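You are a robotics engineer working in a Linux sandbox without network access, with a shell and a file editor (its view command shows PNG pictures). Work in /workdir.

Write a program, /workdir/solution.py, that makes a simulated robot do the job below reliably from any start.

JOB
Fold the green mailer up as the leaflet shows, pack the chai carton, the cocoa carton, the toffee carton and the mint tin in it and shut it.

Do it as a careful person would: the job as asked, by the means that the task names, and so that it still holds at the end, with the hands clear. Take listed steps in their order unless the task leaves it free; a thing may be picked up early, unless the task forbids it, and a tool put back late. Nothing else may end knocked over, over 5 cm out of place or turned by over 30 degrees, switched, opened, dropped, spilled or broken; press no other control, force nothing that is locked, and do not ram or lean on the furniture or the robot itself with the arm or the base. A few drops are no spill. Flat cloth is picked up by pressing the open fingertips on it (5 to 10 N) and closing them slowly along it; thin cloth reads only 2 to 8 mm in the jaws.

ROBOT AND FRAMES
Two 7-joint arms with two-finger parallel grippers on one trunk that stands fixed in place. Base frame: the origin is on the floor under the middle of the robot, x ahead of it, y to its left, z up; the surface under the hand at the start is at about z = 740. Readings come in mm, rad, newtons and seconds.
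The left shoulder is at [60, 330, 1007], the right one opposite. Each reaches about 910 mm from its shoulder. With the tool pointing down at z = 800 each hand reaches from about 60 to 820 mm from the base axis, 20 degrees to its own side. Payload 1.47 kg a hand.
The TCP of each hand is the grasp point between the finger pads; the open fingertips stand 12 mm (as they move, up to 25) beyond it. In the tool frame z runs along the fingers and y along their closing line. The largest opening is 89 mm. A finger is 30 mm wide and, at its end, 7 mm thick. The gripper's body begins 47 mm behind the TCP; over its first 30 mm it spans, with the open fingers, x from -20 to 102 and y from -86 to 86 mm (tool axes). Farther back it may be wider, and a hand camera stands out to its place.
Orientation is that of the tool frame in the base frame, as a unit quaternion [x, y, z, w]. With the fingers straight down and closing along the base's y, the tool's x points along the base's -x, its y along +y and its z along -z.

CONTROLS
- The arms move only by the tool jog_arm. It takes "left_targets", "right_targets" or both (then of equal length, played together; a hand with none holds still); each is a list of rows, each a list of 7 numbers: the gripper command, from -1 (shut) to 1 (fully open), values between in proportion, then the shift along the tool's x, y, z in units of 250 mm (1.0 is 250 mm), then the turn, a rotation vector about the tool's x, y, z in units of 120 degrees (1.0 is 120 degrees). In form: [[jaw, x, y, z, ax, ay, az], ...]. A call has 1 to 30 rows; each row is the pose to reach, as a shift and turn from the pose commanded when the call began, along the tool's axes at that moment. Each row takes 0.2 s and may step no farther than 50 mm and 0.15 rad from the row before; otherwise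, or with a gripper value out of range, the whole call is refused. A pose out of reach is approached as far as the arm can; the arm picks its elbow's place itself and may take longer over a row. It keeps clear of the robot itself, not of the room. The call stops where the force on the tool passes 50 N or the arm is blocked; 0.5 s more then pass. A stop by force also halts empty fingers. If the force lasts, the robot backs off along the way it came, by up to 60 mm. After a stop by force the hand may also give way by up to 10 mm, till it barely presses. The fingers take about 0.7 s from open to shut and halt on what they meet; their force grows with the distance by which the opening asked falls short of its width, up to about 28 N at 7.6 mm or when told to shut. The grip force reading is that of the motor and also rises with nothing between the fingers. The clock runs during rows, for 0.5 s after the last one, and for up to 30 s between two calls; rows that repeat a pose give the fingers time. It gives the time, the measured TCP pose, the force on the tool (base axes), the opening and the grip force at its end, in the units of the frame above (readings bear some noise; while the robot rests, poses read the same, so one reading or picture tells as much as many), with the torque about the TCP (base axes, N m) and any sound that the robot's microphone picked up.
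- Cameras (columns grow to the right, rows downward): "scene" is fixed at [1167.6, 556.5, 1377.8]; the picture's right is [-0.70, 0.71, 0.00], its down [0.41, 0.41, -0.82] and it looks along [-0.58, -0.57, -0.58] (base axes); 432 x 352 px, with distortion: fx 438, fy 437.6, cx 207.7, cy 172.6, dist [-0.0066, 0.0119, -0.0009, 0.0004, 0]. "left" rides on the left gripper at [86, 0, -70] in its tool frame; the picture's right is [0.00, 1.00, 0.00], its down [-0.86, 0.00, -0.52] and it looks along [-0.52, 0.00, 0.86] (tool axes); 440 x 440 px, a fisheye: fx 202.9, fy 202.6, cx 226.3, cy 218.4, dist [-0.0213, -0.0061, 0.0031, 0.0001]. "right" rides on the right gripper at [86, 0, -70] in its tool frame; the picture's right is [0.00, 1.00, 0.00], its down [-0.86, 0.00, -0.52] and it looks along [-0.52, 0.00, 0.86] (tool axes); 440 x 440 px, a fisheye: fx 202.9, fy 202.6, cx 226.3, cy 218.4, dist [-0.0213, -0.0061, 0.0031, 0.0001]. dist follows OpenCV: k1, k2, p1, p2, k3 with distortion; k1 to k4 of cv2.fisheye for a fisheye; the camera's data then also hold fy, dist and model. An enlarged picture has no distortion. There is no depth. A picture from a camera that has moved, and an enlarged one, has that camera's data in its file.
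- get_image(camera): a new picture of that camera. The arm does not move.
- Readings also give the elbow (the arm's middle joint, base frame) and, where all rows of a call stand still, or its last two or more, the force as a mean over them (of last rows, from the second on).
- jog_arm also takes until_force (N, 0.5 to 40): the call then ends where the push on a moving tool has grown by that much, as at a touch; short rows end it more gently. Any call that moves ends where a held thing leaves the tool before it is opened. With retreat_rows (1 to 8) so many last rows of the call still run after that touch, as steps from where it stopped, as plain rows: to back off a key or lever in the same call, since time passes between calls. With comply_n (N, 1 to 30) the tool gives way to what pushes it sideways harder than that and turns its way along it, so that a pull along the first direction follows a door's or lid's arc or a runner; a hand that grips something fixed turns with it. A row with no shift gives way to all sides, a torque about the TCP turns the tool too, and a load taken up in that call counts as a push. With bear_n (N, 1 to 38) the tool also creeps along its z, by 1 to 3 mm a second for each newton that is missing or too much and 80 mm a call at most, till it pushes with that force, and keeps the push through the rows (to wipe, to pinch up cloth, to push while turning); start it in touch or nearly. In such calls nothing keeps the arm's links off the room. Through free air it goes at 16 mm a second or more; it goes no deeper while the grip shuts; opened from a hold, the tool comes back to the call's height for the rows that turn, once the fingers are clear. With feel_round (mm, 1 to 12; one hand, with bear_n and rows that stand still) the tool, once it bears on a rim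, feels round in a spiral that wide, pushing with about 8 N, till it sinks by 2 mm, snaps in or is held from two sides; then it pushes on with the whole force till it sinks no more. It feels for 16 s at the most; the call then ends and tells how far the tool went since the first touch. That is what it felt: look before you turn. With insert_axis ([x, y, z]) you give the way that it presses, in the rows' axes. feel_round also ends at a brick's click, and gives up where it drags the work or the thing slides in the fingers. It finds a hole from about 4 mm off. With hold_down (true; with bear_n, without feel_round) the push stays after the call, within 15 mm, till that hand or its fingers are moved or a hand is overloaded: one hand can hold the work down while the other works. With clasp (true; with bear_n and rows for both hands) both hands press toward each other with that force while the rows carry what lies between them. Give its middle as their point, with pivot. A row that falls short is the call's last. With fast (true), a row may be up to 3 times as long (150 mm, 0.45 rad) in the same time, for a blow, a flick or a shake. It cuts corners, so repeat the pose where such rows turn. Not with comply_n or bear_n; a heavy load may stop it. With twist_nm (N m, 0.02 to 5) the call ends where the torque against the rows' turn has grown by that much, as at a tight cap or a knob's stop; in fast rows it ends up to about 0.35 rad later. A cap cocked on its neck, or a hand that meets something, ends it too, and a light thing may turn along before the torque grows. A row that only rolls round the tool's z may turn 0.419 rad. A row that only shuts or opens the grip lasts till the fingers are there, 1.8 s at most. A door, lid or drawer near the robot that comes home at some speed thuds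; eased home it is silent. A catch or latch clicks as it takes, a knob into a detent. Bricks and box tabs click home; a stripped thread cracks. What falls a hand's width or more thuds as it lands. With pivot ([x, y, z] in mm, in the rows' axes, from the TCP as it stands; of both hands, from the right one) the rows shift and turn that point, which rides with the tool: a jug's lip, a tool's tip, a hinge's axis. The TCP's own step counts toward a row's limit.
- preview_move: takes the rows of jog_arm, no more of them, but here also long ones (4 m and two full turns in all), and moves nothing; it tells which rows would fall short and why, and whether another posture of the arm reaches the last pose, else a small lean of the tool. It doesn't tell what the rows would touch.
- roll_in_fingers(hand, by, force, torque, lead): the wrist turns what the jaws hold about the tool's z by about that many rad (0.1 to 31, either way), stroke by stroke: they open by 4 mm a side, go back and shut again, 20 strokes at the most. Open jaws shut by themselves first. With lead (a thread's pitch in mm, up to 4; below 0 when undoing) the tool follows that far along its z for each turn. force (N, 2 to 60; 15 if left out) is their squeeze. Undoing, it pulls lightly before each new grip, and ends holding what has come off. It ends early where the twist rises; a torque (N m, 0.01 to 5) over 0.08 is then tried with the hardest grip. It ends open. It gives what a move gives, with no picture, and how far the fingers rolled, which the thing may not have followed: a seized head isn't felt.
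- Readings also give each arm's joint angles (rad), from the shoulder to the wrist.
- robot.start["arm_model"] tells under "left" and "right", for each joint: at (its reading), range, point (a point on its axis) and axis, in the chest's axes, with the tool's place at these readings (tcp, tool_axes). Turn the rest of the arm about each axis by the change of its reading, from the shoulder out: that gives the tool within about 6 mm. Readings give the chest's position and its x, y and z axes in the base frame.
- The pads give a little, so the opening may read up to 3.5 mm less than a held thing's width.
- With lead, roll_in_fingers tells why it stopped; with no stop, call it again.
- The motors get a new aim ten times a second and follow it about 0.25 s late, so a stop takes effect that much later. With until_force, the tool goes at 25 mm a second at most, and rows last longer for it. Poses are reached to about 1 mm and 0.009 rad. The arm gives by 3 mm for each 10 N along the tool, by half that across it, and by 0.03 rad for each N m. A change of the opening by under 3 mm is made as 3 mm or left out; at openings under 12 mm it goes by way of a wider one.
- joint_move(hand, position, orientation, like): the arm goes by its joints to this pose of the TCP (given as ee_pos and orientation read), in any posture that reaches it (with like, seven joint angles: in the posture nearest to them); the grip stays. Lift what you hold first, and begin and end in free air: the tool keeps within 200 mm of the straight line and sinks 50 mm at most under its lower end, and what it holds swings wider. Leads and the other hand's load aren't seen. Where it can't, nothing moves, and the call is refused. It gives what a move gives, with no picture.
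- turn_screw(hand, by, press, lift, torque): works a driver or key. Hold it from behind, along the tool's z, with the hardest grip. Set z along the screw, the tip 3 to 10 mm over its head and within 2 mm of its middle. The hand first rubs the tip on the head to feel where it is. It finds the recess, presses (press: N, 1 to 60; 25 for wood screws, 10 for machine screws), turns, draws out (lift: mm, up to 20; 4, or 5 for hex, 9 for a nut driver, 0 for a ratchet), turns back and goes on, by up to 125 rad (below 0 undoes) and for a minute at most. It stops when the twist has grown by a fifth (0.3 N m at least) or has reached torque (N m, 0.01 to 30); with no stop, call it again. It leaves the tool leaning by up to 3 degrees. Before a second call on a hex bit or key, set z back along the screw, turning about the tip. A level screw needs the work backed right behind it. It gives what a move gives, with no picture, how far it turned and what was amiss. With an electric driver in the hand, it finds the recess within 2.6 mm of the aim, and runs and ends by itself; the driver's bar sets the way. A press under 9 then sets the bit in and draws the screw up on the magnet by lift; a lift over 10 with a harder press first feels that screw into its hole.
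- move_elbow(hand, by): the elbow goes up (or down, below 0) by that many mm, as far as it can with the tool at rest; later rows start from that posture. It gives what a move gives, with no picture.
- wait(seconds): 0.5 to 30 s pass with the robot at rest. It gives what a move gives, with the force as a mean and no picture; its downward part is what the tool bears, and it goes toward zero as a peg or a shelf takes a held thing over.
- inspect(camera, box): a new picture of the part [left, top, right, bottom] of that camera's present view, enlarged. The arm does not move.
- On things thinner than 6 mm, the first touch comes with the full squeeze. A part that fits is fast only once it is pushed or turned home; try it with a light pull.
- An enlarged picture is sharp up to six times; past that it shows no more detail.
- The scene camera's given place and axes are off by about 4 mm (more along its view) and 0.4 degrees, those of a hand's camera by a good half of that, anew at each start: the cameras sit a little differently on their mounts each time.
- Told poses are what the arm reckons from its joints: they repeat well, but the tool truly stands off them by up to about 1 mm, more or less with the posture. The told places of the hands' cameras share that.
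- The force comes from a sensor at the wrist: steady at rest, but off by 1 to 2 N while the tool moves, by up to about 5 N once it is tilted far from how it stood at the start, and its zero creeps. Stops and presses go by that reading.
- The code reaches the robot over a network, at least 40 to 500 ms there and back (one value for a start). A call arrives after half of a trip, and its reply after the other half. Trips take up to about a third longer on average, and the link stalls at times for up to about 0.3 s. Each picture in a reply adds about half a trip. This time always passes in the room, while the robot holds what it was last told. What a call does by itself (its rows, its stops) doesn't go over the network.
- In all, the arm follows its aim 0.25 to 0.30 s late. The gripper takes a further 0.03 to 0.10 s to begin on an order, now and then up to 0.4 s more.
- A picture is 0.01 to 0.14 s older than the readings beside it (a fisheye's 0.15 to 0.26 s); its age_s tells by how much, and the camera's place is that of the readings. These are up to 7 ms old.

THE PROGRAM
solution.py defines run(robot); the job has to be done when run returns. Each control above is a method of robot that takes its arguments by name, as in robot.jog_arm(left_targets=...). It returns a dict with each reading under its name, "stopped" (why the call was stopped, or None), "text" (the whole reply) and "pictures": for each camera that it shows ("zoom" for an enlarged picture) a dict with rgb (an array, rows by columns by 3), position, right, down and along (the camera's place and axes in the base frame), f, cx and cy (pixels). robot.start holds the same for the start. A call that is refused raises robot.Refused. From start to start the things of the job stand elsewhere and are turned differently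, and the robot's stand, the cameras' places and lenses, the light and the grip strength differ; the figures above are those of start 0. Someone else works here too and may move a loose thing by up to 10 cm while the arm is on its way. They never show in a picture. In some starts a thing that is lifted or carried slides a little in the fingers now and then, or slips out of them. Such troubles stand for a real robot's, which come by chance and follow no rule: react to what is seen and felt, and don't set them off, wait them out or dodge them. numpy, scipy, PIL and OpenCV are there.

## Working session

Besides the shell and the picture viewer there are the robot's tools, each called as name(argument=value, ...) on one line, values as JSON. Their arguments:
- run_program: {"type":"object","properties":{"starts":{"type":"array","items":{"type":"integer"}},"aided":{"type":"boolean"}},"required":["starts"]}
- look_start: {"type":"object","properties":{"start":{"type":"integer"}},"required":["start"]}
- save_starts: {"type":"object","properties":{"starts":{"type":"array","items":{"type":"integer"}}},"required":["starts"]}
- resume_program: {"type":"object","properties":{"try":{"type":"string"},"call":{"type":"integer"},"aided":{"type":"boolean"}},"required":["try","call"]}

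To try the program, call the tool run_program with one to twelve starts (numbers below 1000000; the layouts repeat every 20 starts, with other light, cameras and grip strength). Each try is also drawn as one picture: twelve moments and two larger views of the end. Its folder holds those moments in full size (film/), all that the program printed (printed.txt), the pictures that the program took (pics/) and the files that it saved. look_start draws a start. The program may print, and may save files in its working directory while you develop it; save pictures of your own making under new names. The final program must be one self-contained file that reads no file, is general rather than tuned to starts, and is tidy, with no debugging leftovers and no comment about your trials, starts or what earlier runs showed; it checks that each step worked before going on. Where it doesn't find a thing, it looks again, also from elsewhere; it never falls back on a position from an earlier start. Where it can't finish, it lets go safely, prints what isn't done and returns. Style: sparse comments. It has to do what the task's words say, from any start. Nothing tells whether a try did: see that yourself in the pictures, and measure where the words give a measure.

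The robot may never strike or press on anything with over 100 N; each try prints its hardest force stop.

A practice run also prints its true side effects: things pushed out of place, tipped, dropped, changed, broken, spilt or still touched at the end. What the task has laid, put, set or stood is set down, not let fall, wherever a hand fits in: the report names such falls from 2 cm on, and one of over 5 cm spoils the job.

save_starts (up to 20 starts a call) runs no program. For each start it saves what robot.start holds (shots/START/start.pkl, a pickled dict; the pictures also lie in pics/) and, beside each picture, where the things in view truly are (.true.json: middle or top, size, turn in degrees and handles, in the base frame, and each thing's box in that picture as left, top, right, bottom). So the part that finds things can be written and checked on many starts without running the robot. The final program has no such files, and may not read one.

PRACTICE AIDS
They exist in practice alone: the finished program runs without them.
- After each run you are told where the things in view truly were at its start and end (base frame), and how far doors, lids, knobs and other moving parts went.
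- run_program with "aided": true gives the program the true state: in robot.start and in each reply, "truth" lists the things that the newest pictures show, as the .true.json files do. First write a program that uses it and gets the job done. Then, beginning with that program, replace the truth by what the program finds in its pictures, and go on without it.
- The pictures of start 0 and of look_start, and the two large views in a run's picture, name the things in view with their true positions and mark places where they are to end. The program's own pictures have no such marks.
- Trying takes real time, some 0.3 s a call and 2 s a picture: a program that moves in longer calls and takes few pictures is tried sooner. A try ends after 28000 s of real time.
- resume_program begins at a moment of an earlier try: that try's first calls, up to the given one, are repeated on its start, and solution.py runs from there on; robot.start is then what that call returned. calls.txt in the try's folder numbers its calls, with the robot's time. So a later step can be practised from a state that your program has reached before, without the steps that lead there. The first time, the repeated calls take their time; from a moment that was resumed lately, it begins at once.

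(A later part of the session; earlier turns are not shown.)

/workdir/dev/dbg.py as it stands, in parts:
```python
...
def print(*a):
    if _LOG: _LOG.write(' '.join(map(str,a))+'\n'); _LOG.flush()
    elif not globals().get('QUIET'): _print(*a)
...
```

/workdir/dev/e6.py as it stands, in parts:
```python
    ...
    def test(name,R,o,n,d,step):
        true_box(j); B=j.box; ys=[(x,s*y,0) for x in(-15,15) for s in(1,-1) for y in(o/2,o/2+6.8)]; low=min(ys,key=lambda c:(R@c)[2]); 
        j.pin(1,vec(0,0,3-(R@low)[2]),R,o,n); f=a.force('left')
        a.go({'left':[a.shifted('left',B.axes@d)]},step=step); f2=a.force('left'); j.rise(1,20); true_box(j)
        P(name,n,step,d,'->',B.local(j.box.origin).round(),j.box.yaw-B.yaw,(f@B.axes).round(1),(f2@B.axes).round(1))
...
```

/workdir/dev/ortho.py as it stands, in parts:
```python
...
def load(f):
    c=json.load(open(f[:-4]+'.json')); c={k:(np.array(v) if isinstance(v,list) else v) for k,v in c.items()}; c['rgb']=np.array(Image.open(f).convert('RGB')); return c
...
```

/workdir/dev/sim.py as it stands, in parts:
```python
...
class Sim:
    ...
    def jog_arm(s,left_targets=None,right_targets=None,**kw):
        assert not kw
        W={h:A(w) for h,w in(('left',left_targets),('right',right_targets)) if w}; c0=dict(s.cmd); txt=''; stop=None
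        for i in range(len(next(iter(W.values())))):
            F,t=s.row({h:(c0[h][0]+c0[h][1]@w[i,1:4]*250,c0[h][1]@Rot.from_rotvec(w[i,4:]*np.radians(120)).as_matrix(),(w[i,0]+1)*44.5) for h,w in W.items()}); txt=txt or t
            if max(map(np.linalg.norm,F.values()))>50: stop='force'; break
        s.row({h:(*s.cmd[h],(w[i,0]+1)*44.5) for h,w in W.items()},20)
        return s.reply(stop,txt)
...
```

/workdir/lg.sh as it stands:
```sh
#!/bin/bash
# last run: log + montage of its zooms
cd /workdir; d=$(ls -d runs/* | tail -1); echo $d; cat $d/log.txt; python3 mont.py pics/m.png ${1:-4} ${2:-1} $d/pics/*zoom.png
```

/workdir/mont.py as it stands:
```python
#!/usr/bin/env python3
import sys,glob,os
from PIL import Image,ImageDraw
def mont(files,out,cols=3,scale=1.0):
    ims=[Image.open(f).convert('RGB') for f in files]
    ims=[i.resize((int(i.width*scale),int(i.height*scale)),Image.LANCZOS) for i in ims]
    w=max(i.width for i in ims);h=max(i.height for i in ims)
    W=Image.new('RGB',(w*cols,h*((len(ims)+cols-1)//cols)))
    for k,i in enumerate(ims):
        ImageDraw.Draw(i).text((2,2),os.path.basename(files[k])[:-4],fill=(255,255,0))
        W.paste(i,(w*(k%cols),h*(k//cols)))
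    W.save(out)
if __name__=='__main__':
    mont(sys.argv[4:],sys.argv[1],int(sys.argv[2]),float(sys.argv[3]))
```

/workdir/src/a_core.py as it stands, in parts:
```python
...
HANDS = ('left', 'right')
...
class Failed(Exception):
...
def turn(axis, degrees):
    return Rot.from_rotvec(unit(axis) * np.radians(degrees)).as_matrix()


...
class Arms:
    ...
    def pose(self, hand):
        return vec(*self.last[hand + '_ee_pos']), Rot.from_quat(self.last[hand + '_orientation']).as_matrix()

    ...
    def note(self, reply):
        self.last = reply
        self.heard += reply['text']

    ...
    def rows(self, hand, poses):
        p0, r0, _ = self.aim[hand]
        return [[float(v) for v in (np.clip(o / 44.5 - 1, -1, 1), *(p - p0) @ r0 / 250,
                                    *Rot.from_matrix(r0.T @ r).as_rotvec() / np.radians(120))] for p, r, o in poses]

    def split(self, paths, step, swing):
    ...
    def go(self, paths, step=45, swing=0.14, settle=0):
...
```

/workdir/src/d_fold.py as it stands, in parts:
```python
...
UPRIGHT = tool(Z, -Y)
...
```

run_program(starts=[2], aided=true)

```text
start 2: the program crashed; ended at 33 s after 28 calls; force stops 0; side effects: none; picture: runs/014_start2/film.png
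truly, at the start (base frame, mm): green mailer middle [559.0, -13.0, 741.0], turned 175.0 degrees; chai carton middle [789.0, 96.0, 751.0], turned 172.0 degrees; green mailer inside top [558.0, -17.0, 743.0], turned 175.0 degrees; cocoa carton middle [823.0, -92.0, 750.0], turned 50.0 degrees; toffee carton middle [806.0, -215.0, 750.0], turned -107.0 degrees; mint tin middle [719.0, -179.0, 749.0], turned 124.0 degrees; green mailer right front ear middle [459.0, 75.0, 741.0], turned to -0.0 degrees (shut 90.0, open 0.0); green mailer right outer wall middle [442.0, -3.0, 741.0], turned to -0.0 degrees (shut 90.0, open 0.0); green mailer right wall top middle [409.0, 0.0, 741.0], turned to -0.0 degrees (shut 90.0, open 0.0); green mailer front wall middle [566.0, 67.0, 741.0], turned to 0.0 degrees (shut 90.0, open 0.0); green mailer right inner wall middle [378.0, 3.0, 741.0], turned to -0.0 degrees (shut 90.0, open 0.0); green mailer right back ear middle [445.0, -83.0, 741.0], turned to 0.0 degrees (shut 90.0, open 0.0); green mailer right lid wing middle [447.0, -164.0, 741.0], turned to 0.0 degrees (shut 90.0, open 0.0); green mailer back wall middle [552.0, -94.0, 741.0], turned to -0.0 degrees (shut 90.0, open 0.0); green mailer left front ear middle [673.0, 56.0, 741.0], turned to -0.0 degrees (shut 90.0, open 0.0); green mailer lid middle [545.0, -172.0, 741.0], turned to -0.0 degrees (shut 90.0, open 0.0)
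truly, at the end (base frame, mm): green mailer middle [528.0, -14.0, 742.0], turned 176.0 degrees; chai carton middle [789.0, 96.0, 751.0], turned 172.0 degrees; green mailer inside top [528.0, -18.0, 743.0], turned 176.0 degrees; cocoa carton middle [823.0, -92.0, 750.0], turned 50.0 degrees; toffee carton middle [806.0, -215.0, 750.0], turned -107.0 degrees; mint tin middle [719.0, -179.0, 749.0], turned 124.0 degrees; green mailer front wall middle [533.0, 66.0, 742.0], turned to 0.3 degrees (shut 90.0, open 0.0); green mailer back wall middle [523.0, -95.0, 741.0], turned to 0.0 degrees (shut 90.0, open 0.0); green mailer right outer wall middle [411.0, -7.0, 742.0], turned to 0.0 degrees (shut 90.0, open 0.0); green mailer right front ear middle [426.0, 72.0, 742.0], turned to 0.1 degrees (shut 90.0, open 0.0); green mailer right back ear middle [416.0, -86.0, 742.0], turned to 0.1 degrees (shut 90.0, open 0.0); green mailer right wall top middle [379.0, -5.0, 742.0], turned to 0.0 degrees (shut 90.0, open 0.0); green mailer left outer wall middle [646.0, -21.0, 742.0], turned to 0.3 degrees (shut 90.0, open 0.0); green mailer left front ear middle [640.0, 58.0, 742.0], turned to 0.0 degrees (shut 90.0, open 0.0); green mailer right inner wall middle [347.0, -3.0, 742.0], turned to -0.0 degrees (shut 90.0, open 0.0); green mailer left back ear middle [631.0, -100.0, 742.0], turned to 0.0 degrees (shut 90.0, open 0.0)
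truly, parts that move: green mailer right front ear turns from 90 (shut) to 0 (open) degrees: -0 at the start, -0 to 0.1 on the way, 0.1 at the end; green mailer right outer wall turns from 90 (shut) to 0 (open) degrees: -0 at the start, -0 to 0.1 on the way, 0 at the end; green mailer right wall top turns from 90 (shut) to 0 (open) degrees: -0 at the start, -0 to -0 on the way, 0 at the end; green mailer front wall turns from 90 (shut) to 0 (open) degrees: 0 at the start, 0 to 0.3 on the way, 0.3 at the end; green mailer right inner wall turns from 90 (shut) to 0 (open) degrees: -0 at the start, -0 to -0 on the way, -0 at the end; green mailer right back ear turns from 90 (shut) to 0 (open) degrees: 0 at the start, 0 to 0.1 on the way, 0.1 at the end; green mailer right lid wing turns from 90 (shut) to 0 (open) degrees: 0 at the start, 0 to 0 on the way, 0 at the end; green mailer back wall turns from 90 (shut) to 0 (open) degrees: -0 at the start, -0 to -0 on the way, 0 at the end
Traceback (most recent call last):
  File "solution.py", line 321, in run
    test('open',UPRIGHT,89,8,A,3); test('open',UPRIGHT,89,3,Bk,10); test('open',UPRIGHT,89,20,A,10); test('shut',UPRIGHT,0,6,Bk,10)
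                                                                    ~~~~^^^^^^^^^^^^^^^^^^^^^^^^^^^
  File "solution.py", line 318, in test
    a.go({'left':[a.shifted('left',B.axes@d)]},step=step); f2=a.force('left'); j.rise(1,20); true_box(j)
                                                                               ~~~~~~^^^^^^
  File "solution.py", line 181, in rise
    self.arms.go({HAND[side]: [self.arms.shifted(HAND[side], by * Z)]})
    ~~~~~~~~~~~~^^^^^^^^^^^^^^^^^^^^^^^^^^^^^^^^^^^^^^^^^^^^^^^^^^^^^^^
  File "solution.py", line 145, in go
    raise Failed(self.last['stopped'] or 'a pose was out of reach')
<run_path>.Failed: stopped in row 1 (left hand): the held thing left the tool; the commanded pose is now the measured one
```

```bash
cd /workdir && ./lg.sh 2>/dev/null
```

```text
runs/014_start2
  TRUE M 559,-13,741 175 t0 
open 8 3 [50.  0.  0.] -> [28.  2.  0.] 1.0 [ 1.9 -1.9  6.4] [-1.7 -0.   6. ]
open 3 10 [-50.   0.   0.] -> [-22.   0.   0.] -1.0 [ 1.5 -0.7  4.5] [2.2 0.6 5.1]
```

```bash
cd /workdir && ls && cat mk.sh lg.sh && wc -l src/*.py dev/*.py
```

```text
__pycache__
dev
geo.py
lg.sh
mk.sh
mont.py
pics
runs
shots
solution.py
src
start0
summ.py
#!/bin/bash
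# mk.sh experiment.py : sources + debug hooks + experiment -> solution.py
cd /workdir; cat src/*.py dev/dbg.py $1 > solution.py; python3 -m py_compile solution.py
#!/bin/bash
# last run: log + montage of its zooms
cd /workdir; d=$(ls -d runs/* | tail -1); echo $d; cat $d/log.txt; python3 mont.py pics/m.png ${1:-4} ${2:-1} $d/pics/*zoom.png
  159 src/a_core.py
  110 src/d_fold.py
   41 dev/dbg.py
   26 dev/e1.py
   25 dev/e2.py
   24 dev/e3.py
   54 dev/e4.py
   11 dev/e5.py
   13 dev/e6.py
  112 dev/lib0.py
   11 dev/loc.py
   12 dev/m1.py
   61 dev/old_push_walls.py
   31 dev/ortho.py
  179 dev/sim.py
  869 total
```

```bash
cd /workdir && cat src/a_core.py src/d_fold.py
```

```text
"""Folds the green mailer, packs the four goods in it and shuts it."""
import cv2
import numpy as np
from scipy.optimize import least_squares
from scipy.spatial.transform import Rotation as Rot, Slerp

TABLE = 740.0
HANDS = ('left', 'right')
X, Y, Z = np.eye(3)


class Failed(Exception):
    pass


def vec(*v):
    return np.array(v, float)


def unit(v):
    return np.asarray(v, float) / np.linalg.norm(v)


def turn(axis, degrees):
    return Rot.from_rotvec(unit(axis) * np.radians(degrees)).as_matrix()


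def cs(degrees):
    return np.cos(np.radians(degrees)), np.sin(np.radians(degrees))


def wrap(degrees, period=360):
    return (degrees + period / 2) % period - period / 2


def span(a, b, step=8):
    """Values after a up to b."""
    return np.linspace(a, b, max(1, int(np.ceil(abs(b - a) / step))) + 1)[1:]


def tool(wrist, camera):
    """Tool axes from the directions in which the wrist and the camera lie."""
    z = -unit(wrist)
    x = unit(camera - z * np.dot(camera, z))
    return np.column_stack([x, np.cross(z, x), z])


def blend(at, keys):
    """The orientation at a value between {value: orientation} keys."""
    knots = sorted(keys)
    return Slerp(knots, Rot.from_matrix([keys[k] for k in knots]))(np.clip(at, knots[0], knots[-1])).as_matrix()


def finger_length(opening):
    """How far the fingertips stand beyond the TCP."""
    return np.sqrt(55 ** 2 - (opening / 2 - 9.035) ** 2) - 29.95


def against(point, normal, axes):
    """Where the middle of the shut fingertips is when their nearest corner touches a point of a face."""
    corner = -np.clip(4 * (normal @ axes[:, :2]), -1, 1) * [15, 6.8]
    offset = axes[:, :2] @ corner
    depth = np.abs(normal @ axes[:, :2]) @ [15, 6.8]
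    return point - offset + normal * (offset @ normal + depth)


class Frame:
    """A place on the table. For the mailer: the middle of its base, y toward the lid."""

    def __init__(self, x, y, yaw):
        self.origin, self.yaw, self.axes = vec(x, y, TABLE), yaw, turn(Z, yaw)

    def world(self, points):
        return self.origin + np.asarray(points, float) @ self.axes.T

    def local(self, points):
        return (np.asarray(points, float) - self.origin) @ self.axes

    def toward(self, other, part):
        part = np.clip(part, 0, 1)
        return Frame(*(self.origin + part * (other.origin - self.origin))[:2], self.yaw + part * wrap(other.yaw - self.yaw))

    def tip(self, point, axes, opening=0):
        """The hand's pose that puts the middle of its fingertips at a point of this frame."""
        axes = self.axes @ axes
        return self.world(point) - axes[:, 2] * finger_length(opening), axes, opening


class Arms:
    """Moves the hands through absolute poses (TCP, axes, opening)."""

    def __init__(self, robot):
        self.robot, self.last = robot, robot.start
        self.aim = {h: (*self.pose(h), self.opening(h) if self.opening(h) > 4 else 0) for h in HANDS}
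        self.heard = ''

    def pose(self, hand):
        return vec(*self.last[hand + '_ee_pos']), Rot.from_quat(self.last[hand + '_orientation']).as_matrix()

    def opening(self, hand):
        return self.last[hand + '_opening']

    def force(self, hand):
        return vec(*self.last[hand + '_ft_force'])

    def torque(self, hand):
        return vec(*self.last[hand + '_moment'])

    def note(self, reply):
        self.last = reply
        self.heard += reply['text']

    def wait(self, seconds):
        self.note(self.robot.wait(seconds=seconds))

    def rows(self, hand, poses):
        p0, r0, _ = self.aim[hand]
        return [[float(v) for v in (np.clip(o / 44.5 - 1, -1, 1), *(p - p0) @ r0 / 250,
                                    *Rot.from_matrix(r0.T @ r).as_rotvec() / np.radians(120))] for p, r, o in poses]

    def split(self, paths, step, swing):
        now, out = dict(self.aim), {h: [] for h in paths}
        for i in range(max(map(len, paths.values()))):
            goal = {h: path[min(i, len(path) - 1)] for h, path in paths.items()}
            spin = {h: Rot.from_matrix(now[h][1].T @ goal[h][1]).as_rotvec() for h in paths}
            count = int(max(max(np.linalg.norm(goal[h][0] - now[h][0]) / step, np.linalg.norm(spin[h]) / swing,
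                                abs(goal[h][2] - now[h][2]) / 20) for h in paths)) + 1
            for h in paths:
                (p0, r0, o0), (p1, _, o1) = now[h], goal[h]
                out[h] += [(p0 + u * (p1 - p0), r0 @ Rot.from_rotvec(u * spin[h]).as_matrix(), o0 + u * (o1 - o0))
                           for u in np.arange(1, count + 1) / count]
            now = goal
        return out

    def go(self, paths, step=45, swing=0.14, settle=0):
        poses = {h: p + p[-1:] * settle for h, p in self.split(paths, step, swing).items()}
        for first in range(0, max(map(len, poses.values())), 30):
            part = {h: p[first:first + 30] for h, p in poses.items()}
            self.note(self.robot.jog_arm(**{h + '_targets': self.rows(h, p) for h, p in part.items()}))
            self.aim.update({h: p[-1] for h, p in part.items()})
            short = [h for h in part if h + ' hand out of reach' in self.last['text']]
            if self.last['stopped'] or short:
                for h in HANDS if self.last['stopped'] else short:
                    self.aim[h] = (*self.pose(h), self.aim[h][2])
                raise Failed(self.last['stopped'] or 'a pose was out of reach')

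    def shifted(self, hand, by, opening=None):
        p, r, o = self.aim[hand]
        return p + by, r, o if opening is None else opening

    def press(self, hand, newtons):
        """From just over a surface, go down till the hand bears on it with this force."""
        zero = self.force(hand)[2]
        for _ in range(7):
            missing = newtons - (self.force(hand)[2] - zero)
            if missing < 0.25 * newtons:
                return
            self.go({hand: [self.shifted(hand, -Z * np.clip(missing / 3.6, 1, 5))]}, step=2.5)
        raise Failed('nothing was felt under the fingers')


# The mailer is worked with its lid toward the robot: side +1 (its +x) is the left hand's.
HAND = {1: 'left', -1: 'right'}
UPRIGHT = tool(Z, -Y)


class Job:
    def __init__(self, robot):
        self.arms = Arms(robot)
        self.eyes = Eyes(self.arms)
        self.box = None

    def move(self, side, *tips, **how):
        self.arms.go({HAND[side]: [self.box.tip(*t) for t in tips]}, **how)

    def pin(self, side, point, axes, opening, newtons):
        self.move(side, (point + 90 * Z, axes, opening), (point + 3 * Z, axes, opening))
        self.arms.press(HAND[side], newtons)

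    def rise(self, side, by=90):
        self.arms.go({HAND[side]: [self.arms.shifted(HAND[side], by * Z)]})

    def raise_wall(self, end, inboard, goal):
        """Pinch the overhanging end of the back (end +1) or front (-1) wall, overfold it and leave the blank at goal."""
        start = self.box
        along = turn(Z, 33 if end > 0 else -42) @ X

        def at(angle, place, opening=0, back=0, outward=0, lift=0, roll=0):
            wall = turn(X, end * angle)
            point = vec(0, 51.6 * end, 1.5 + lift) + wall @ (vec(73, (31 + outward) * end, 0) + back * along)
            return place.tip(point, wall @ turn(along, roll) @ tool(along, -end * Y), opening)

        roll = -12 * end
        clear = dict(back=66, outward=-8, roll=roll) if end > 0 else dict(back=50, outward=10, roll=roll)
        self.arms.go({'left': [start.tip(vec(165, 110 * end, 150), tool(vec(1, .2 * end, .8), vec(0, -end, -1)), 24),
                               at(0, start, 24, lift=50, **clear), at(0, start, 24, **clear), at(0, start, 24, 10, roll=roll)]})
        self.arms.go({'left': [at(0, start, 24, roll=roll), at(0, start, 10, roll=roll), at(0, start)]}, step=10, settle=3)
        zero = self.arms.torque('left')
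        self.arms.go({'left': [at(a, start.toward(inboard, (a - 50) / 70), lift=min(a / 20, 3)) for a in span(0, 130, 6)]})
        for angle in span(130, 146, 2):
            self.arms.go({'left': [at(angle, inboard, lift=2)]})
            if np.linalg.norm(self.arms.torque('left') - zero) > .55:
                break
        self.arms.wait(10)
        self.arms.go({'left': [*[at(a, inboard, lift=3) for a in span(angle, 82)],
                               *[at(82, inboard.toward(goal, u), lift=3) for u in span(0, 1, .2)], at(82, goal, lift=1)]})
        self.box = goal
        self.arms.go({'left': [at(82, goal, 24, lift=1)]}, settle=2)
        self.arms.go({'left': [at(82, goal, 24, 80), at(82, goal, 24, 115, lift=60)]})

    @staticmethod
    def on_front_wall(side, opening=0, back=0, lift=0):
        wrist = unit(vec(.7 * side, 0, 1))
        return vec(42 * side, -51.6, 33 + lift) + back * wrist, tool(wrist, side * X), opening

    def hold(self, side):
        at = self.on_front_wall
        ahead = -4 * Y
        self.move(side, *[(p + ahead, r, o) for p, r, o in (at(side, 40, 70, 70), at(side, 40, 60), at(side, 40))])
        self.move(side, at(side), settle=3)

    def let_go(self, side):
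        at = self.on_front_wall
        self.move(side, at(side, 36), settle=2)
        self.move(side, at(side, 36, 60), at(side, 36, 120, 60))

    def fold_ear(self, side, end, stand):
        wall = turn(X, end * stand)

        def at(angle, gap=0, up=0):
            c, s = cs(angle)
            out, back = (np.interp(angle, [0, 90, 150], v) for v in ([1, .85, .2], [0, 0, -.27 if end > 0 else .1]))
            axes = tool(vec(side * out, back, 1), -Y)
            normal = wall @ vec(side * s, 0, -c)
            point = vec(85 * side, 51.6 * end, 1.5) + wall @ vec(side * 39 * c, end * 14, 39 * s)
            return against(point + (1.5 + gap) * normal, normal, axes) + up * Z, axes

        self.move(side, at(-8, 10, 90), at(-8, 10), *map(at, span(-8, 160)))
        self.arms.wait(6)
        self.move(side, *map(at, span(160, 80)), at(80, 10), at(80, 40, 90))

    def roll_side(self, side):
        def at(x, z, lean, opening=0):
            """By the place of the inner finger's tip."""
            c, s = cs(lean)
            half = opening / 2 + 3.4
            return vec(side * (x + half * c), 0, z - half * s), tool(vec(side * s, 0, c), -Y), opening

        self.move(-side, self.on_front_wall(-side, lift=55), step=20)
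        self.move(side, at(250, 130, 45), at(250, 14, 45), at(197, 14, 45))
        self.move(-side, self.on_front_wall(-side), step=15)
        path = []
        for angle in span(7, 100, 6):
            c, s = cs(angle)
            radius = np.interp(angle, [7, 50, 100], [110, 106, 100])
            path.append(at(88.2 + radius * c, 1.5 + radius * s, 45))
        path += [at(52, 86, 40, 30), at(43, 68, 30, 52), at(45, 50, 15, 44), at(55, 33, 3, 32), at(68, 25, 0, 18.5)]
        self.move(side, *path, step=8)
        self.move(side, at(78.5, 24, 0, 6), settle=3)
        self.move(side, at(66.5, 24, 0, 30), settle=2)
        self.move(side, at(66.5, 100, 0, 30))

    def drag(self, goal):
        start, spot = self.box, vec(-30, 0, 3)
        self.pin(1, spot, UPRIGHT, 89, 10)
        depth = self.arms.aim['left'][0][2] - start.tip(spot, UPRIGHT, 89)[0][2]
        self.arms.go({'left': [start.toward(goal, u).tip(spot + depth * Z, UPRIGHT, 89) for u in span(0, 1, .04)]}, step=15)
        self.box = goal
        self.rise(1)
```

```bash
cd /workdir && cat dev/dbg.py dev/e5.py dev/e6.py dev/loc.py; cat /tmp/t.py
```

```text
_LOG=open('log.txt','w') if not globals().get('LOCAL') else None
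_print=print
def print(*a):
    if _LOG: _LOG.write(' '.join(map(str,a))+'\n'); _LOG.flush()
    elif not globals().get('QUIET'): _print(*a)
def _truth(L): return {t['name'].replace('green mailer ',''):t for t in L.get('truth',[])}
_OLD={}
def _state(T,B=None,delta=False):
    if delta:
        val=lambda t:vec(t['now']) if 'now' in t else vec(*t.get('centre',[0])[:2],t.get('yaw',0),t.get('tilt',0))*2
        T={n:t for n,t in T.items() if np.abs(val(t)-_OLD.get(n,0)).max()>1.9}; _OLD.update({n:val(t) for n,t in T.items()})
    m=T.get('green mailer'); o=''
    if m: o+='M %s %.0f t%.0f '%(','.join('%.0f'%v for v in (B.local(m['centre']) if B else m['centre'])),m['yaw'],m['tilt'])
    return o+' '.join('%s=%.0f'%(''.join(w[0] for w in n.split()) if ' ' in n else n,t['now']) for n,t in sorted(T.items()) if 'now' in t and (delta or abs(t['now'])>1.5))
def _note(s,reply):
    prev=s.last; s.last=L=reply; s.heard+=reply['text']; B=JOB.box or Frame(0,0,0); o='t%.0f'%L['time']
    for h in HANDS:
        p,R=s.pose(h); f=lambda v:','.join('%.0f'%x for x in v); moved=np.linalg.norm(p-prev[h+'_ee_pos'])>.6 or abs(prev[h+'_opening']-s.opening(h))>1
        F=s.force(h)@B.axes
        if moved or np.abs(s.force(h)-prev[h+'_ft_force']).max()>2: o+=' |%s'%h[0].upper()+(' %s o%.0f'%(f(B.local(p+R[:,2]*finger_length(s.opening(h)))),s.opening(h)) if moved else '')+(' F'+f(F) if np.abs(F).max()>.5 else '')+(' T'+f(100*s.torque(h)@B.axes) if np.abs(s.torque(h)).max()>.15 else '')
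    if globals().get('JOINTS'): o+=' q'+' '.join(','.join('%.1f'%v for v in L[h+'_joint angles']) for h in HANDS if np.linalg.norm(s.pose(h)[0]-prev[h+'_ee_pos'])>20)
    ex=[l for l in L['text'].split('\n') if l and not l.startswith(('left_','right_','time','chest','stopped')) and 'joints allow' not in l and 'so far' not in l]
    print(o,'|',_state(_truth(L),B,1),L['stopped'] or '',ex or '',s.robot.report(globals().get('ALLCON')) if not _LOG else '')
Arms.note=_note
_ji=Job.__init__
def _init(s,robot):
    global JOB; JOB=s; s.box=None; _ji(s,robot)
Job.__init__=_init
def true_box(j,cam='scene'):
    T=_truth(j.arms.robot.get_image(camera=cam)); m=T['green mailer']; print('  TRUE',_state(T,j.box)); j.box=Frame(*m['centre'][:2],m['yaw']); return T
def zoom(j,P=(0,0,50),size=330):
    r=j.arms.robot
    if not hasattr(j,'_sc'): j._sc=r.start['pictures'].get('scene') or r.get_image(camera='scene')['pictures']['scene']
    c=j._sc; d=j.box.world(P)-c['position']; z=d@c['along']; u,v=c['cx']+c['f']*(d@c['right'])/z,c['cy']+c['f']*(d@c['down'])/z; w=c['f']*size/2/z
    u=np.clip(u,w,432-w);v=np.clip(v,w,352-w); r=r.inspect(camera='scene',box=[int(u-w),int(v-w),int(u+w),int(v+w)]); print('  ZOOM',_state(_truth(r),j.box)); return _truth(r)
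EDGES=dict(zip([598,497,559,502,506,476,487,521,488,508,629,519,610,500,535,565,623,447,543,504],[228,230,125,228,220,230,235,122,127,132,232,125,225,230,226,135,282,272,220,240]))
if 'Eyes' not in globals():
    class Eyes:
        def __init__(s,a): pass
JOINTS=1
def run(robot):
    j=Job(robot); T=true_box(j); E=EDGES[int(T['green mailer']['centre'][0])]
    try:
        j.arms.go({'left':[(vec(450,200,1000),turn(Z,a)@tool(Z,X),89) for a in (-120,-60,0)],'right':[(vec(400,-230,1090),turn(Z,a)@tool(Z,X),0) for a in (120,60,0)]})
        for i in range(2):
            true_box(j); j.drag(Frame(490,E-48,90))
        true_box(j); zoom(j)
        j.raise_wall(1,Frame(470,E-72,90),Frame(450,E-72,115)); true_box(j); zoom(j); j.raise_wall(-1,Frame(480,E-72,90),Frame(470,E-100,90))
    except Failed as e: print('FAILED',e)
    true_box(j); zoom(j)
def run(robot):
    global print
    j=Job(robot); T=true_box(j); a=j.arms; P=print; print=lambda *a:0
    a.go({'left':[(vec(450,200,1000),turn(Z,a)@tool(Z,X),89) for a in (-120,-60,0)],'right':[(vec(400,-230,1090),turn(Z,a)@tool(Z,X),0) for a in (120,60,0)]})
    def test(name,R,o,n,d,step):
        true_box(j); B=j.box; ys=[(x,s*y,0) for x in(-15,15) for s in(1,-1) for y in(o/2,o/2+6.8)]; low=min(ys,key=lambda c:(R@c)[2]); 
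        j.pin(1,vec(0,0,3-(R@low)[2]),R,o,n); f=a.force('left')
        a.go({'left':[a.shifted('left',B.axes@d)]},step=step); f2=a.force('left'); j.rise(1,20); true_box(j)
        P(name,n,step,d,'->',B.local(j.box.origin).round(),j.box.yaw-B.yaw,(f@B.axes).round(1),(f2@B.axes).round(1))
    A,Bk=vec(50,0,0),vec(-50,0,0)
    test('open',UPRIGHT,89,8,A,3); test('open',UPRIGHT,89,3,Bk,10); test('open',UPRIGHT,89,20,A,10); test('shut',UPRIGHT,0,6,Bk,10)
    test('padedge',turn(Y,-40)@UPRIGHT,40,6,A,10); test('padedge',turn(Y,-40)@UPRIGHT,40,6,Bk,10)
    test('narrow',turn(X,25)@UPRIGHT,80,6,A,10); test('narrow',turn(X,25)@UPRIGHT,0,6,Bk,10)
import sys,glob; sys.path.insert(0,'/workdir/dev')
from sim import Sim
LOCAL=1
class Eyes:
    def __init__(s,a): pass
for f in sorted(glob.glob('/workdir/src/*.py'))+['/workdir/dev/dbg.py']: exec(compile(open(f).read(),f,'exec'))
def setup(**k):
    global QUIET
    s=Sim(**k); j=Job(s); q=globals().get('QUIET'); QUIET=1; true_box(j)
    j.arms.go({'left':[(vec(450,330,1000),turn(Z,a)@tool(Z,X),0) for a in (-120,-30,60)],'right':[(vec(450,-100,1000),turn(Z,a)@tool(Z,X),0) for a in (120,60,0)]}); QUIET=q
    return s,j
exec(open('/workdir/dev/loc.py').read())
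E=int(sys.argv[1]); JOINTS=1
s,j=setup(c=(490,E-48),edge=E)
s.every=20; s.view=[(-35,25,480,(20,0,70))]
try:
    j.raise_wall(1,Frame(470,E-72,90),Frame(450,E-72,115)); true_box(j); j.raise_wall(-1,Frame(480,E-72,90),Frame(470,E-100,90))
except Failed as e: print(e)
s.sheet(5)
```

View /workdir/start0/pics/000_scene.png

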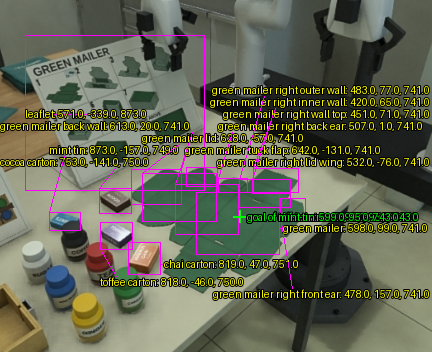

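View /workdir/pics/scenes0.png

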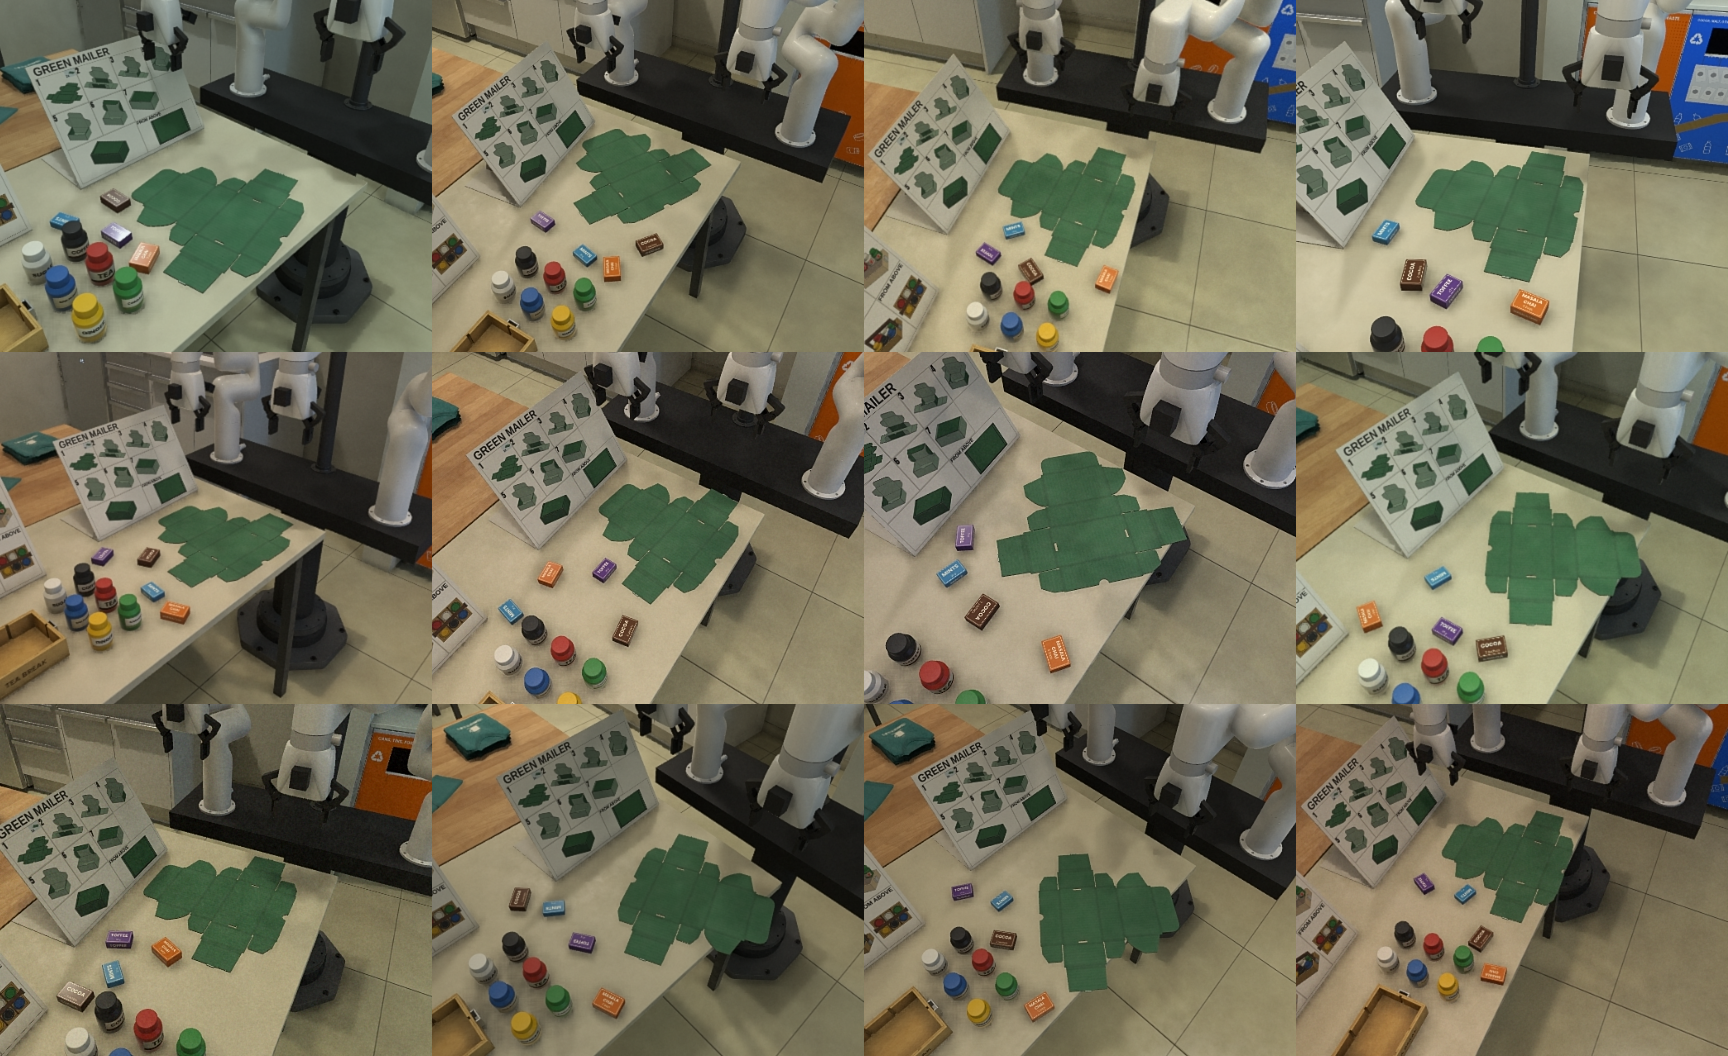

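```bash
cd /workdir && python3 - <<'E'
import json,glob
for s in range(20):
    T=json.load(open(glob.glob(f'shots/{s}/pics/*scene.true.json')[0]))
    T=T if isinstance(T,list) else T.get('things',T)
    d={t['name']:t for t in T}
    m=d['green mailer']
    print(s,'M',[round(v) for v in m['centre'][:2]],round(m['yaw']),' '.join('%s(%d,%d,%d)'%(n[:3],*d[n]['centre'][:2],d[n]['yaw']) for n in('chai carton','cocoa carton','toffee carton','mint tin','leaflet') if n in d))
print([n for n in d if 'mailer' not in n]); print(d['green mailer']); print(d['green mailer lid']); print(d['green mailer right inner wall']);print(d['mint tin'])
E
cat runs/014_start2/log.txt; cat runs/014_start2/printed.txt | tail -5
```

```text
0 M [598, 99] -169 cha(819,47,-152) coc(753,-141,-87) tof(818,-46,98) min(873,-157,-69) lea(571,-339,-180)
1 M [497, 28] 155 cha(798,111,-144) coc(688,152,146) tof(766,-128,83) min(798,31,78) lea(554,-332,-175)
2 M [559, -13] 175 cha(789,96,172) coc(823,-92,50) tof(806,-215,-107) min(719,-179,124)
3 M [502, 108] 176 cha(775,148,76) coc(749,-79,-170) tof(772,-7,163) min(654,-178,172)
4 M [506, 83] 177 cha(814,161,113) coc(710,-47,23) tof(791,-142,22) min(798,66,85) lea(541,-317,-179)
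5 M [476, 83] 175 cha(761,-144,-167) coc(780,99,-168) tof(676,-38,179) min(890,-154,-101) lea(510,-322,-180)
6 M [487, 80] 138 cha(740,166,54) coc(757,-4,4) tof(649,-152,-141) min(730,-115,166) lea(546,-329,-174)
7 M [521, -86] 30 cha(881,-280,-121) coc(799,-17,133) tof(817,-117,93) min(719,-222,-20) lea(499,-416,179)
8 M [488, -58] -179 cha(711,-154,68) coc(888,-259,91) tof(725,-268,114) min(810,-225,-132)
9 M [508, -51] 26 cha(821,71,111) coc(814,-291,-136) tof(774,-83,-56) min(766,-209,-36) lea(509,-394,-175)
10 M [629, 88] 48 cha(877,187,166) coc(823,-1,124) tof(803,-198,148) min(747,-95,-2) lea(530,-343,-179)
11 M [519, 27] -176 cha(895,85,-79) coc(817,12,172) tof(723,-213,-119) min(707,-91,-19) lea(582,-430,179)
12 M [610, 74] 67 cha(813,168,165) coc(811,38,162) tof(776,-57,162) min(743,-146,-93) lea(579,-322,-178)
13 M [500, 158] -178 cha(818,135,-131) coc(672,-167,-156) tof(842,-145,-173) min(718,16,24) lea(597,-337,177)
14 M [535, 80] -169 cha(807,-165,-14) coc(815,82,-63) tof(850,178,-92) min(796,-40,173) lea(556,-337,-176)
15 M [565, 4] 41 cha(737,-76,-86) coc(814,-73,79) tof(717,-267,-94) min(680,-164,36) lea(513,-429,176)
16 M [623, 38] 101 cha(850,76,135) coc(792,-52,-126) tof(923,232,-65) min(860,-184,154) lea(588,-276,177)
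17 M [447, 65] 157 cha(767,6,3) coc(664,-119,152) tof(817,-86,84) min(674,156,37) lea(613,-301,-179)
18 M [543, 45] 178 cha(750,139,95) coc(807,-36,136) tof(827,-174,-116) min(712,-78,-126) lea(511,-338,177)
19 M [504, 48] 147 cha(766,135,-157) coc(679,159,-88) tof(785,-103,154) min(814,41,-12) lea(528,-313,-176)
['chai carton', 'cocoa carton', 'toffee carton', 'mint tin', 'leaflet']
{'name': 'green mailer', 'centre': [504.0, 48.0, 741.0], 'size': [176.0, 103.0, 3.0], 'yaw': 147.0, 'tilt': 0, 'foot_top_z': [740.0, 743.0], 'box': [194, 195, 262, 223]}
{'name': 'green mailer lid', 'centre': [418.0, -87.0, 741.0], 'moves': 'turns', 'axis': [-0.84, 0.54, 0.0], 'pivot': [445.0, -45.0, 741.0], 'now': -0.0, 'shut_open': [90.0, 0.0], 'box': [192, 166, 246, 188]}
  TRUE M 559,-13,741 175 t0 
open 8 3 [50.  0.  0.] -> [28.  2.  0.] 1.0 [ 1.9 -1.9  6.4] [-1.7 -0.   6. ]
open 3 10 [-50.   0.   0.] -> [-22.   0.   0.] -1.0 [ 1.5 -0.7  4.5] [2.2 0.6 5.1]
    self.arms.go({HAND[side]: [self.arms.shifted(HAND[side], by * Z)]})
    ~~~~~~~~~~~~^^^^^^^^^^^^^^^^^^^^^^^^^^^^^^^^^^^^^^^^^^^^^^^^^^^^^^^
  File "solution.py", line 145, in go
    raise Failed(self.last['stopped'] or 'a pose was out of reach')
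<run_path>.Failed: stopped in row 1 (left hand): the held thing left the tool; the commanded pose is now the measured oneTraceback (most recent call last):
  File "<stdin>", line 8, in <module>
KeyError: 'green mailer right inner wall'
```

```bash
cd /workdir && python3 - <<'E'
s=open('src/a_core.py').read()
a=s.index("    def go(self"); b=s.index("    def shifted")
s=s[:a]+'''    def go(self, paths, step=45, swing=0.14, settle=0):
        poses = {h: p + p[-1:] * settle for h, p in self.split(paths, step, swing).items()}
        while any(poses.values()):
            part = {h: p[:30] for h, p in poses.items()}
            self.note(self.robot.jog_arm(**{h + '_targets': self.rows(h, p) for h, p in part.items()}))
            stop = self.last['stopped'] or ''
            row = re.search(r'row (\\d+)', stop)
            done = int(row.group(1)) if row else 30
            self.aim.update({h: p[:done][-1] for h, p in part.items()})
            short = [h for h in part if h + ' hand out of reach' in self.last['text']]
            for h in HANDS if stop else short:
                self.aim[h] = (*self.pose(h), self.aim[h][2])
            if short or stop and 'left the tool' not in stop:
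                raise Failed(stop or 'a pose was out of reach')
            poses = {h: p[done - bool(stop):] for h, p in poses.items()}
            if stop:
                poses = self.split(poses, step, swing)

'''+s[b:]
s=s.replace('import cv2\n','import re\n\nimport cv2\n',1)
open('src/a_core.py','w').write(s)
s=open('dev/e6.py').read()
a=s.index("    test('open'")
s=s[:a]+'''    test('padedge',turn(Y,-40)@UPRIGHT,40,6,A,10); test('padedge',turn(Y,-40)@UPRIGHT,40,6,Bk,10)
    test('padedge15',turn(Y,-15)@UPRIGHT,80,6,A,10); test('shut',UPRIGHT,0,6,Bk,10)
    test('narrow',turn(X,25)@UPRIGHT,80,6,A,10); test('narrow',turn(X,25)@UPRIGHT,0,6,Bk,10)
'''
open('dev/e6.py','w').write(s)
E
./mk.sh dev/e6.py
```

```text
(no output)
```

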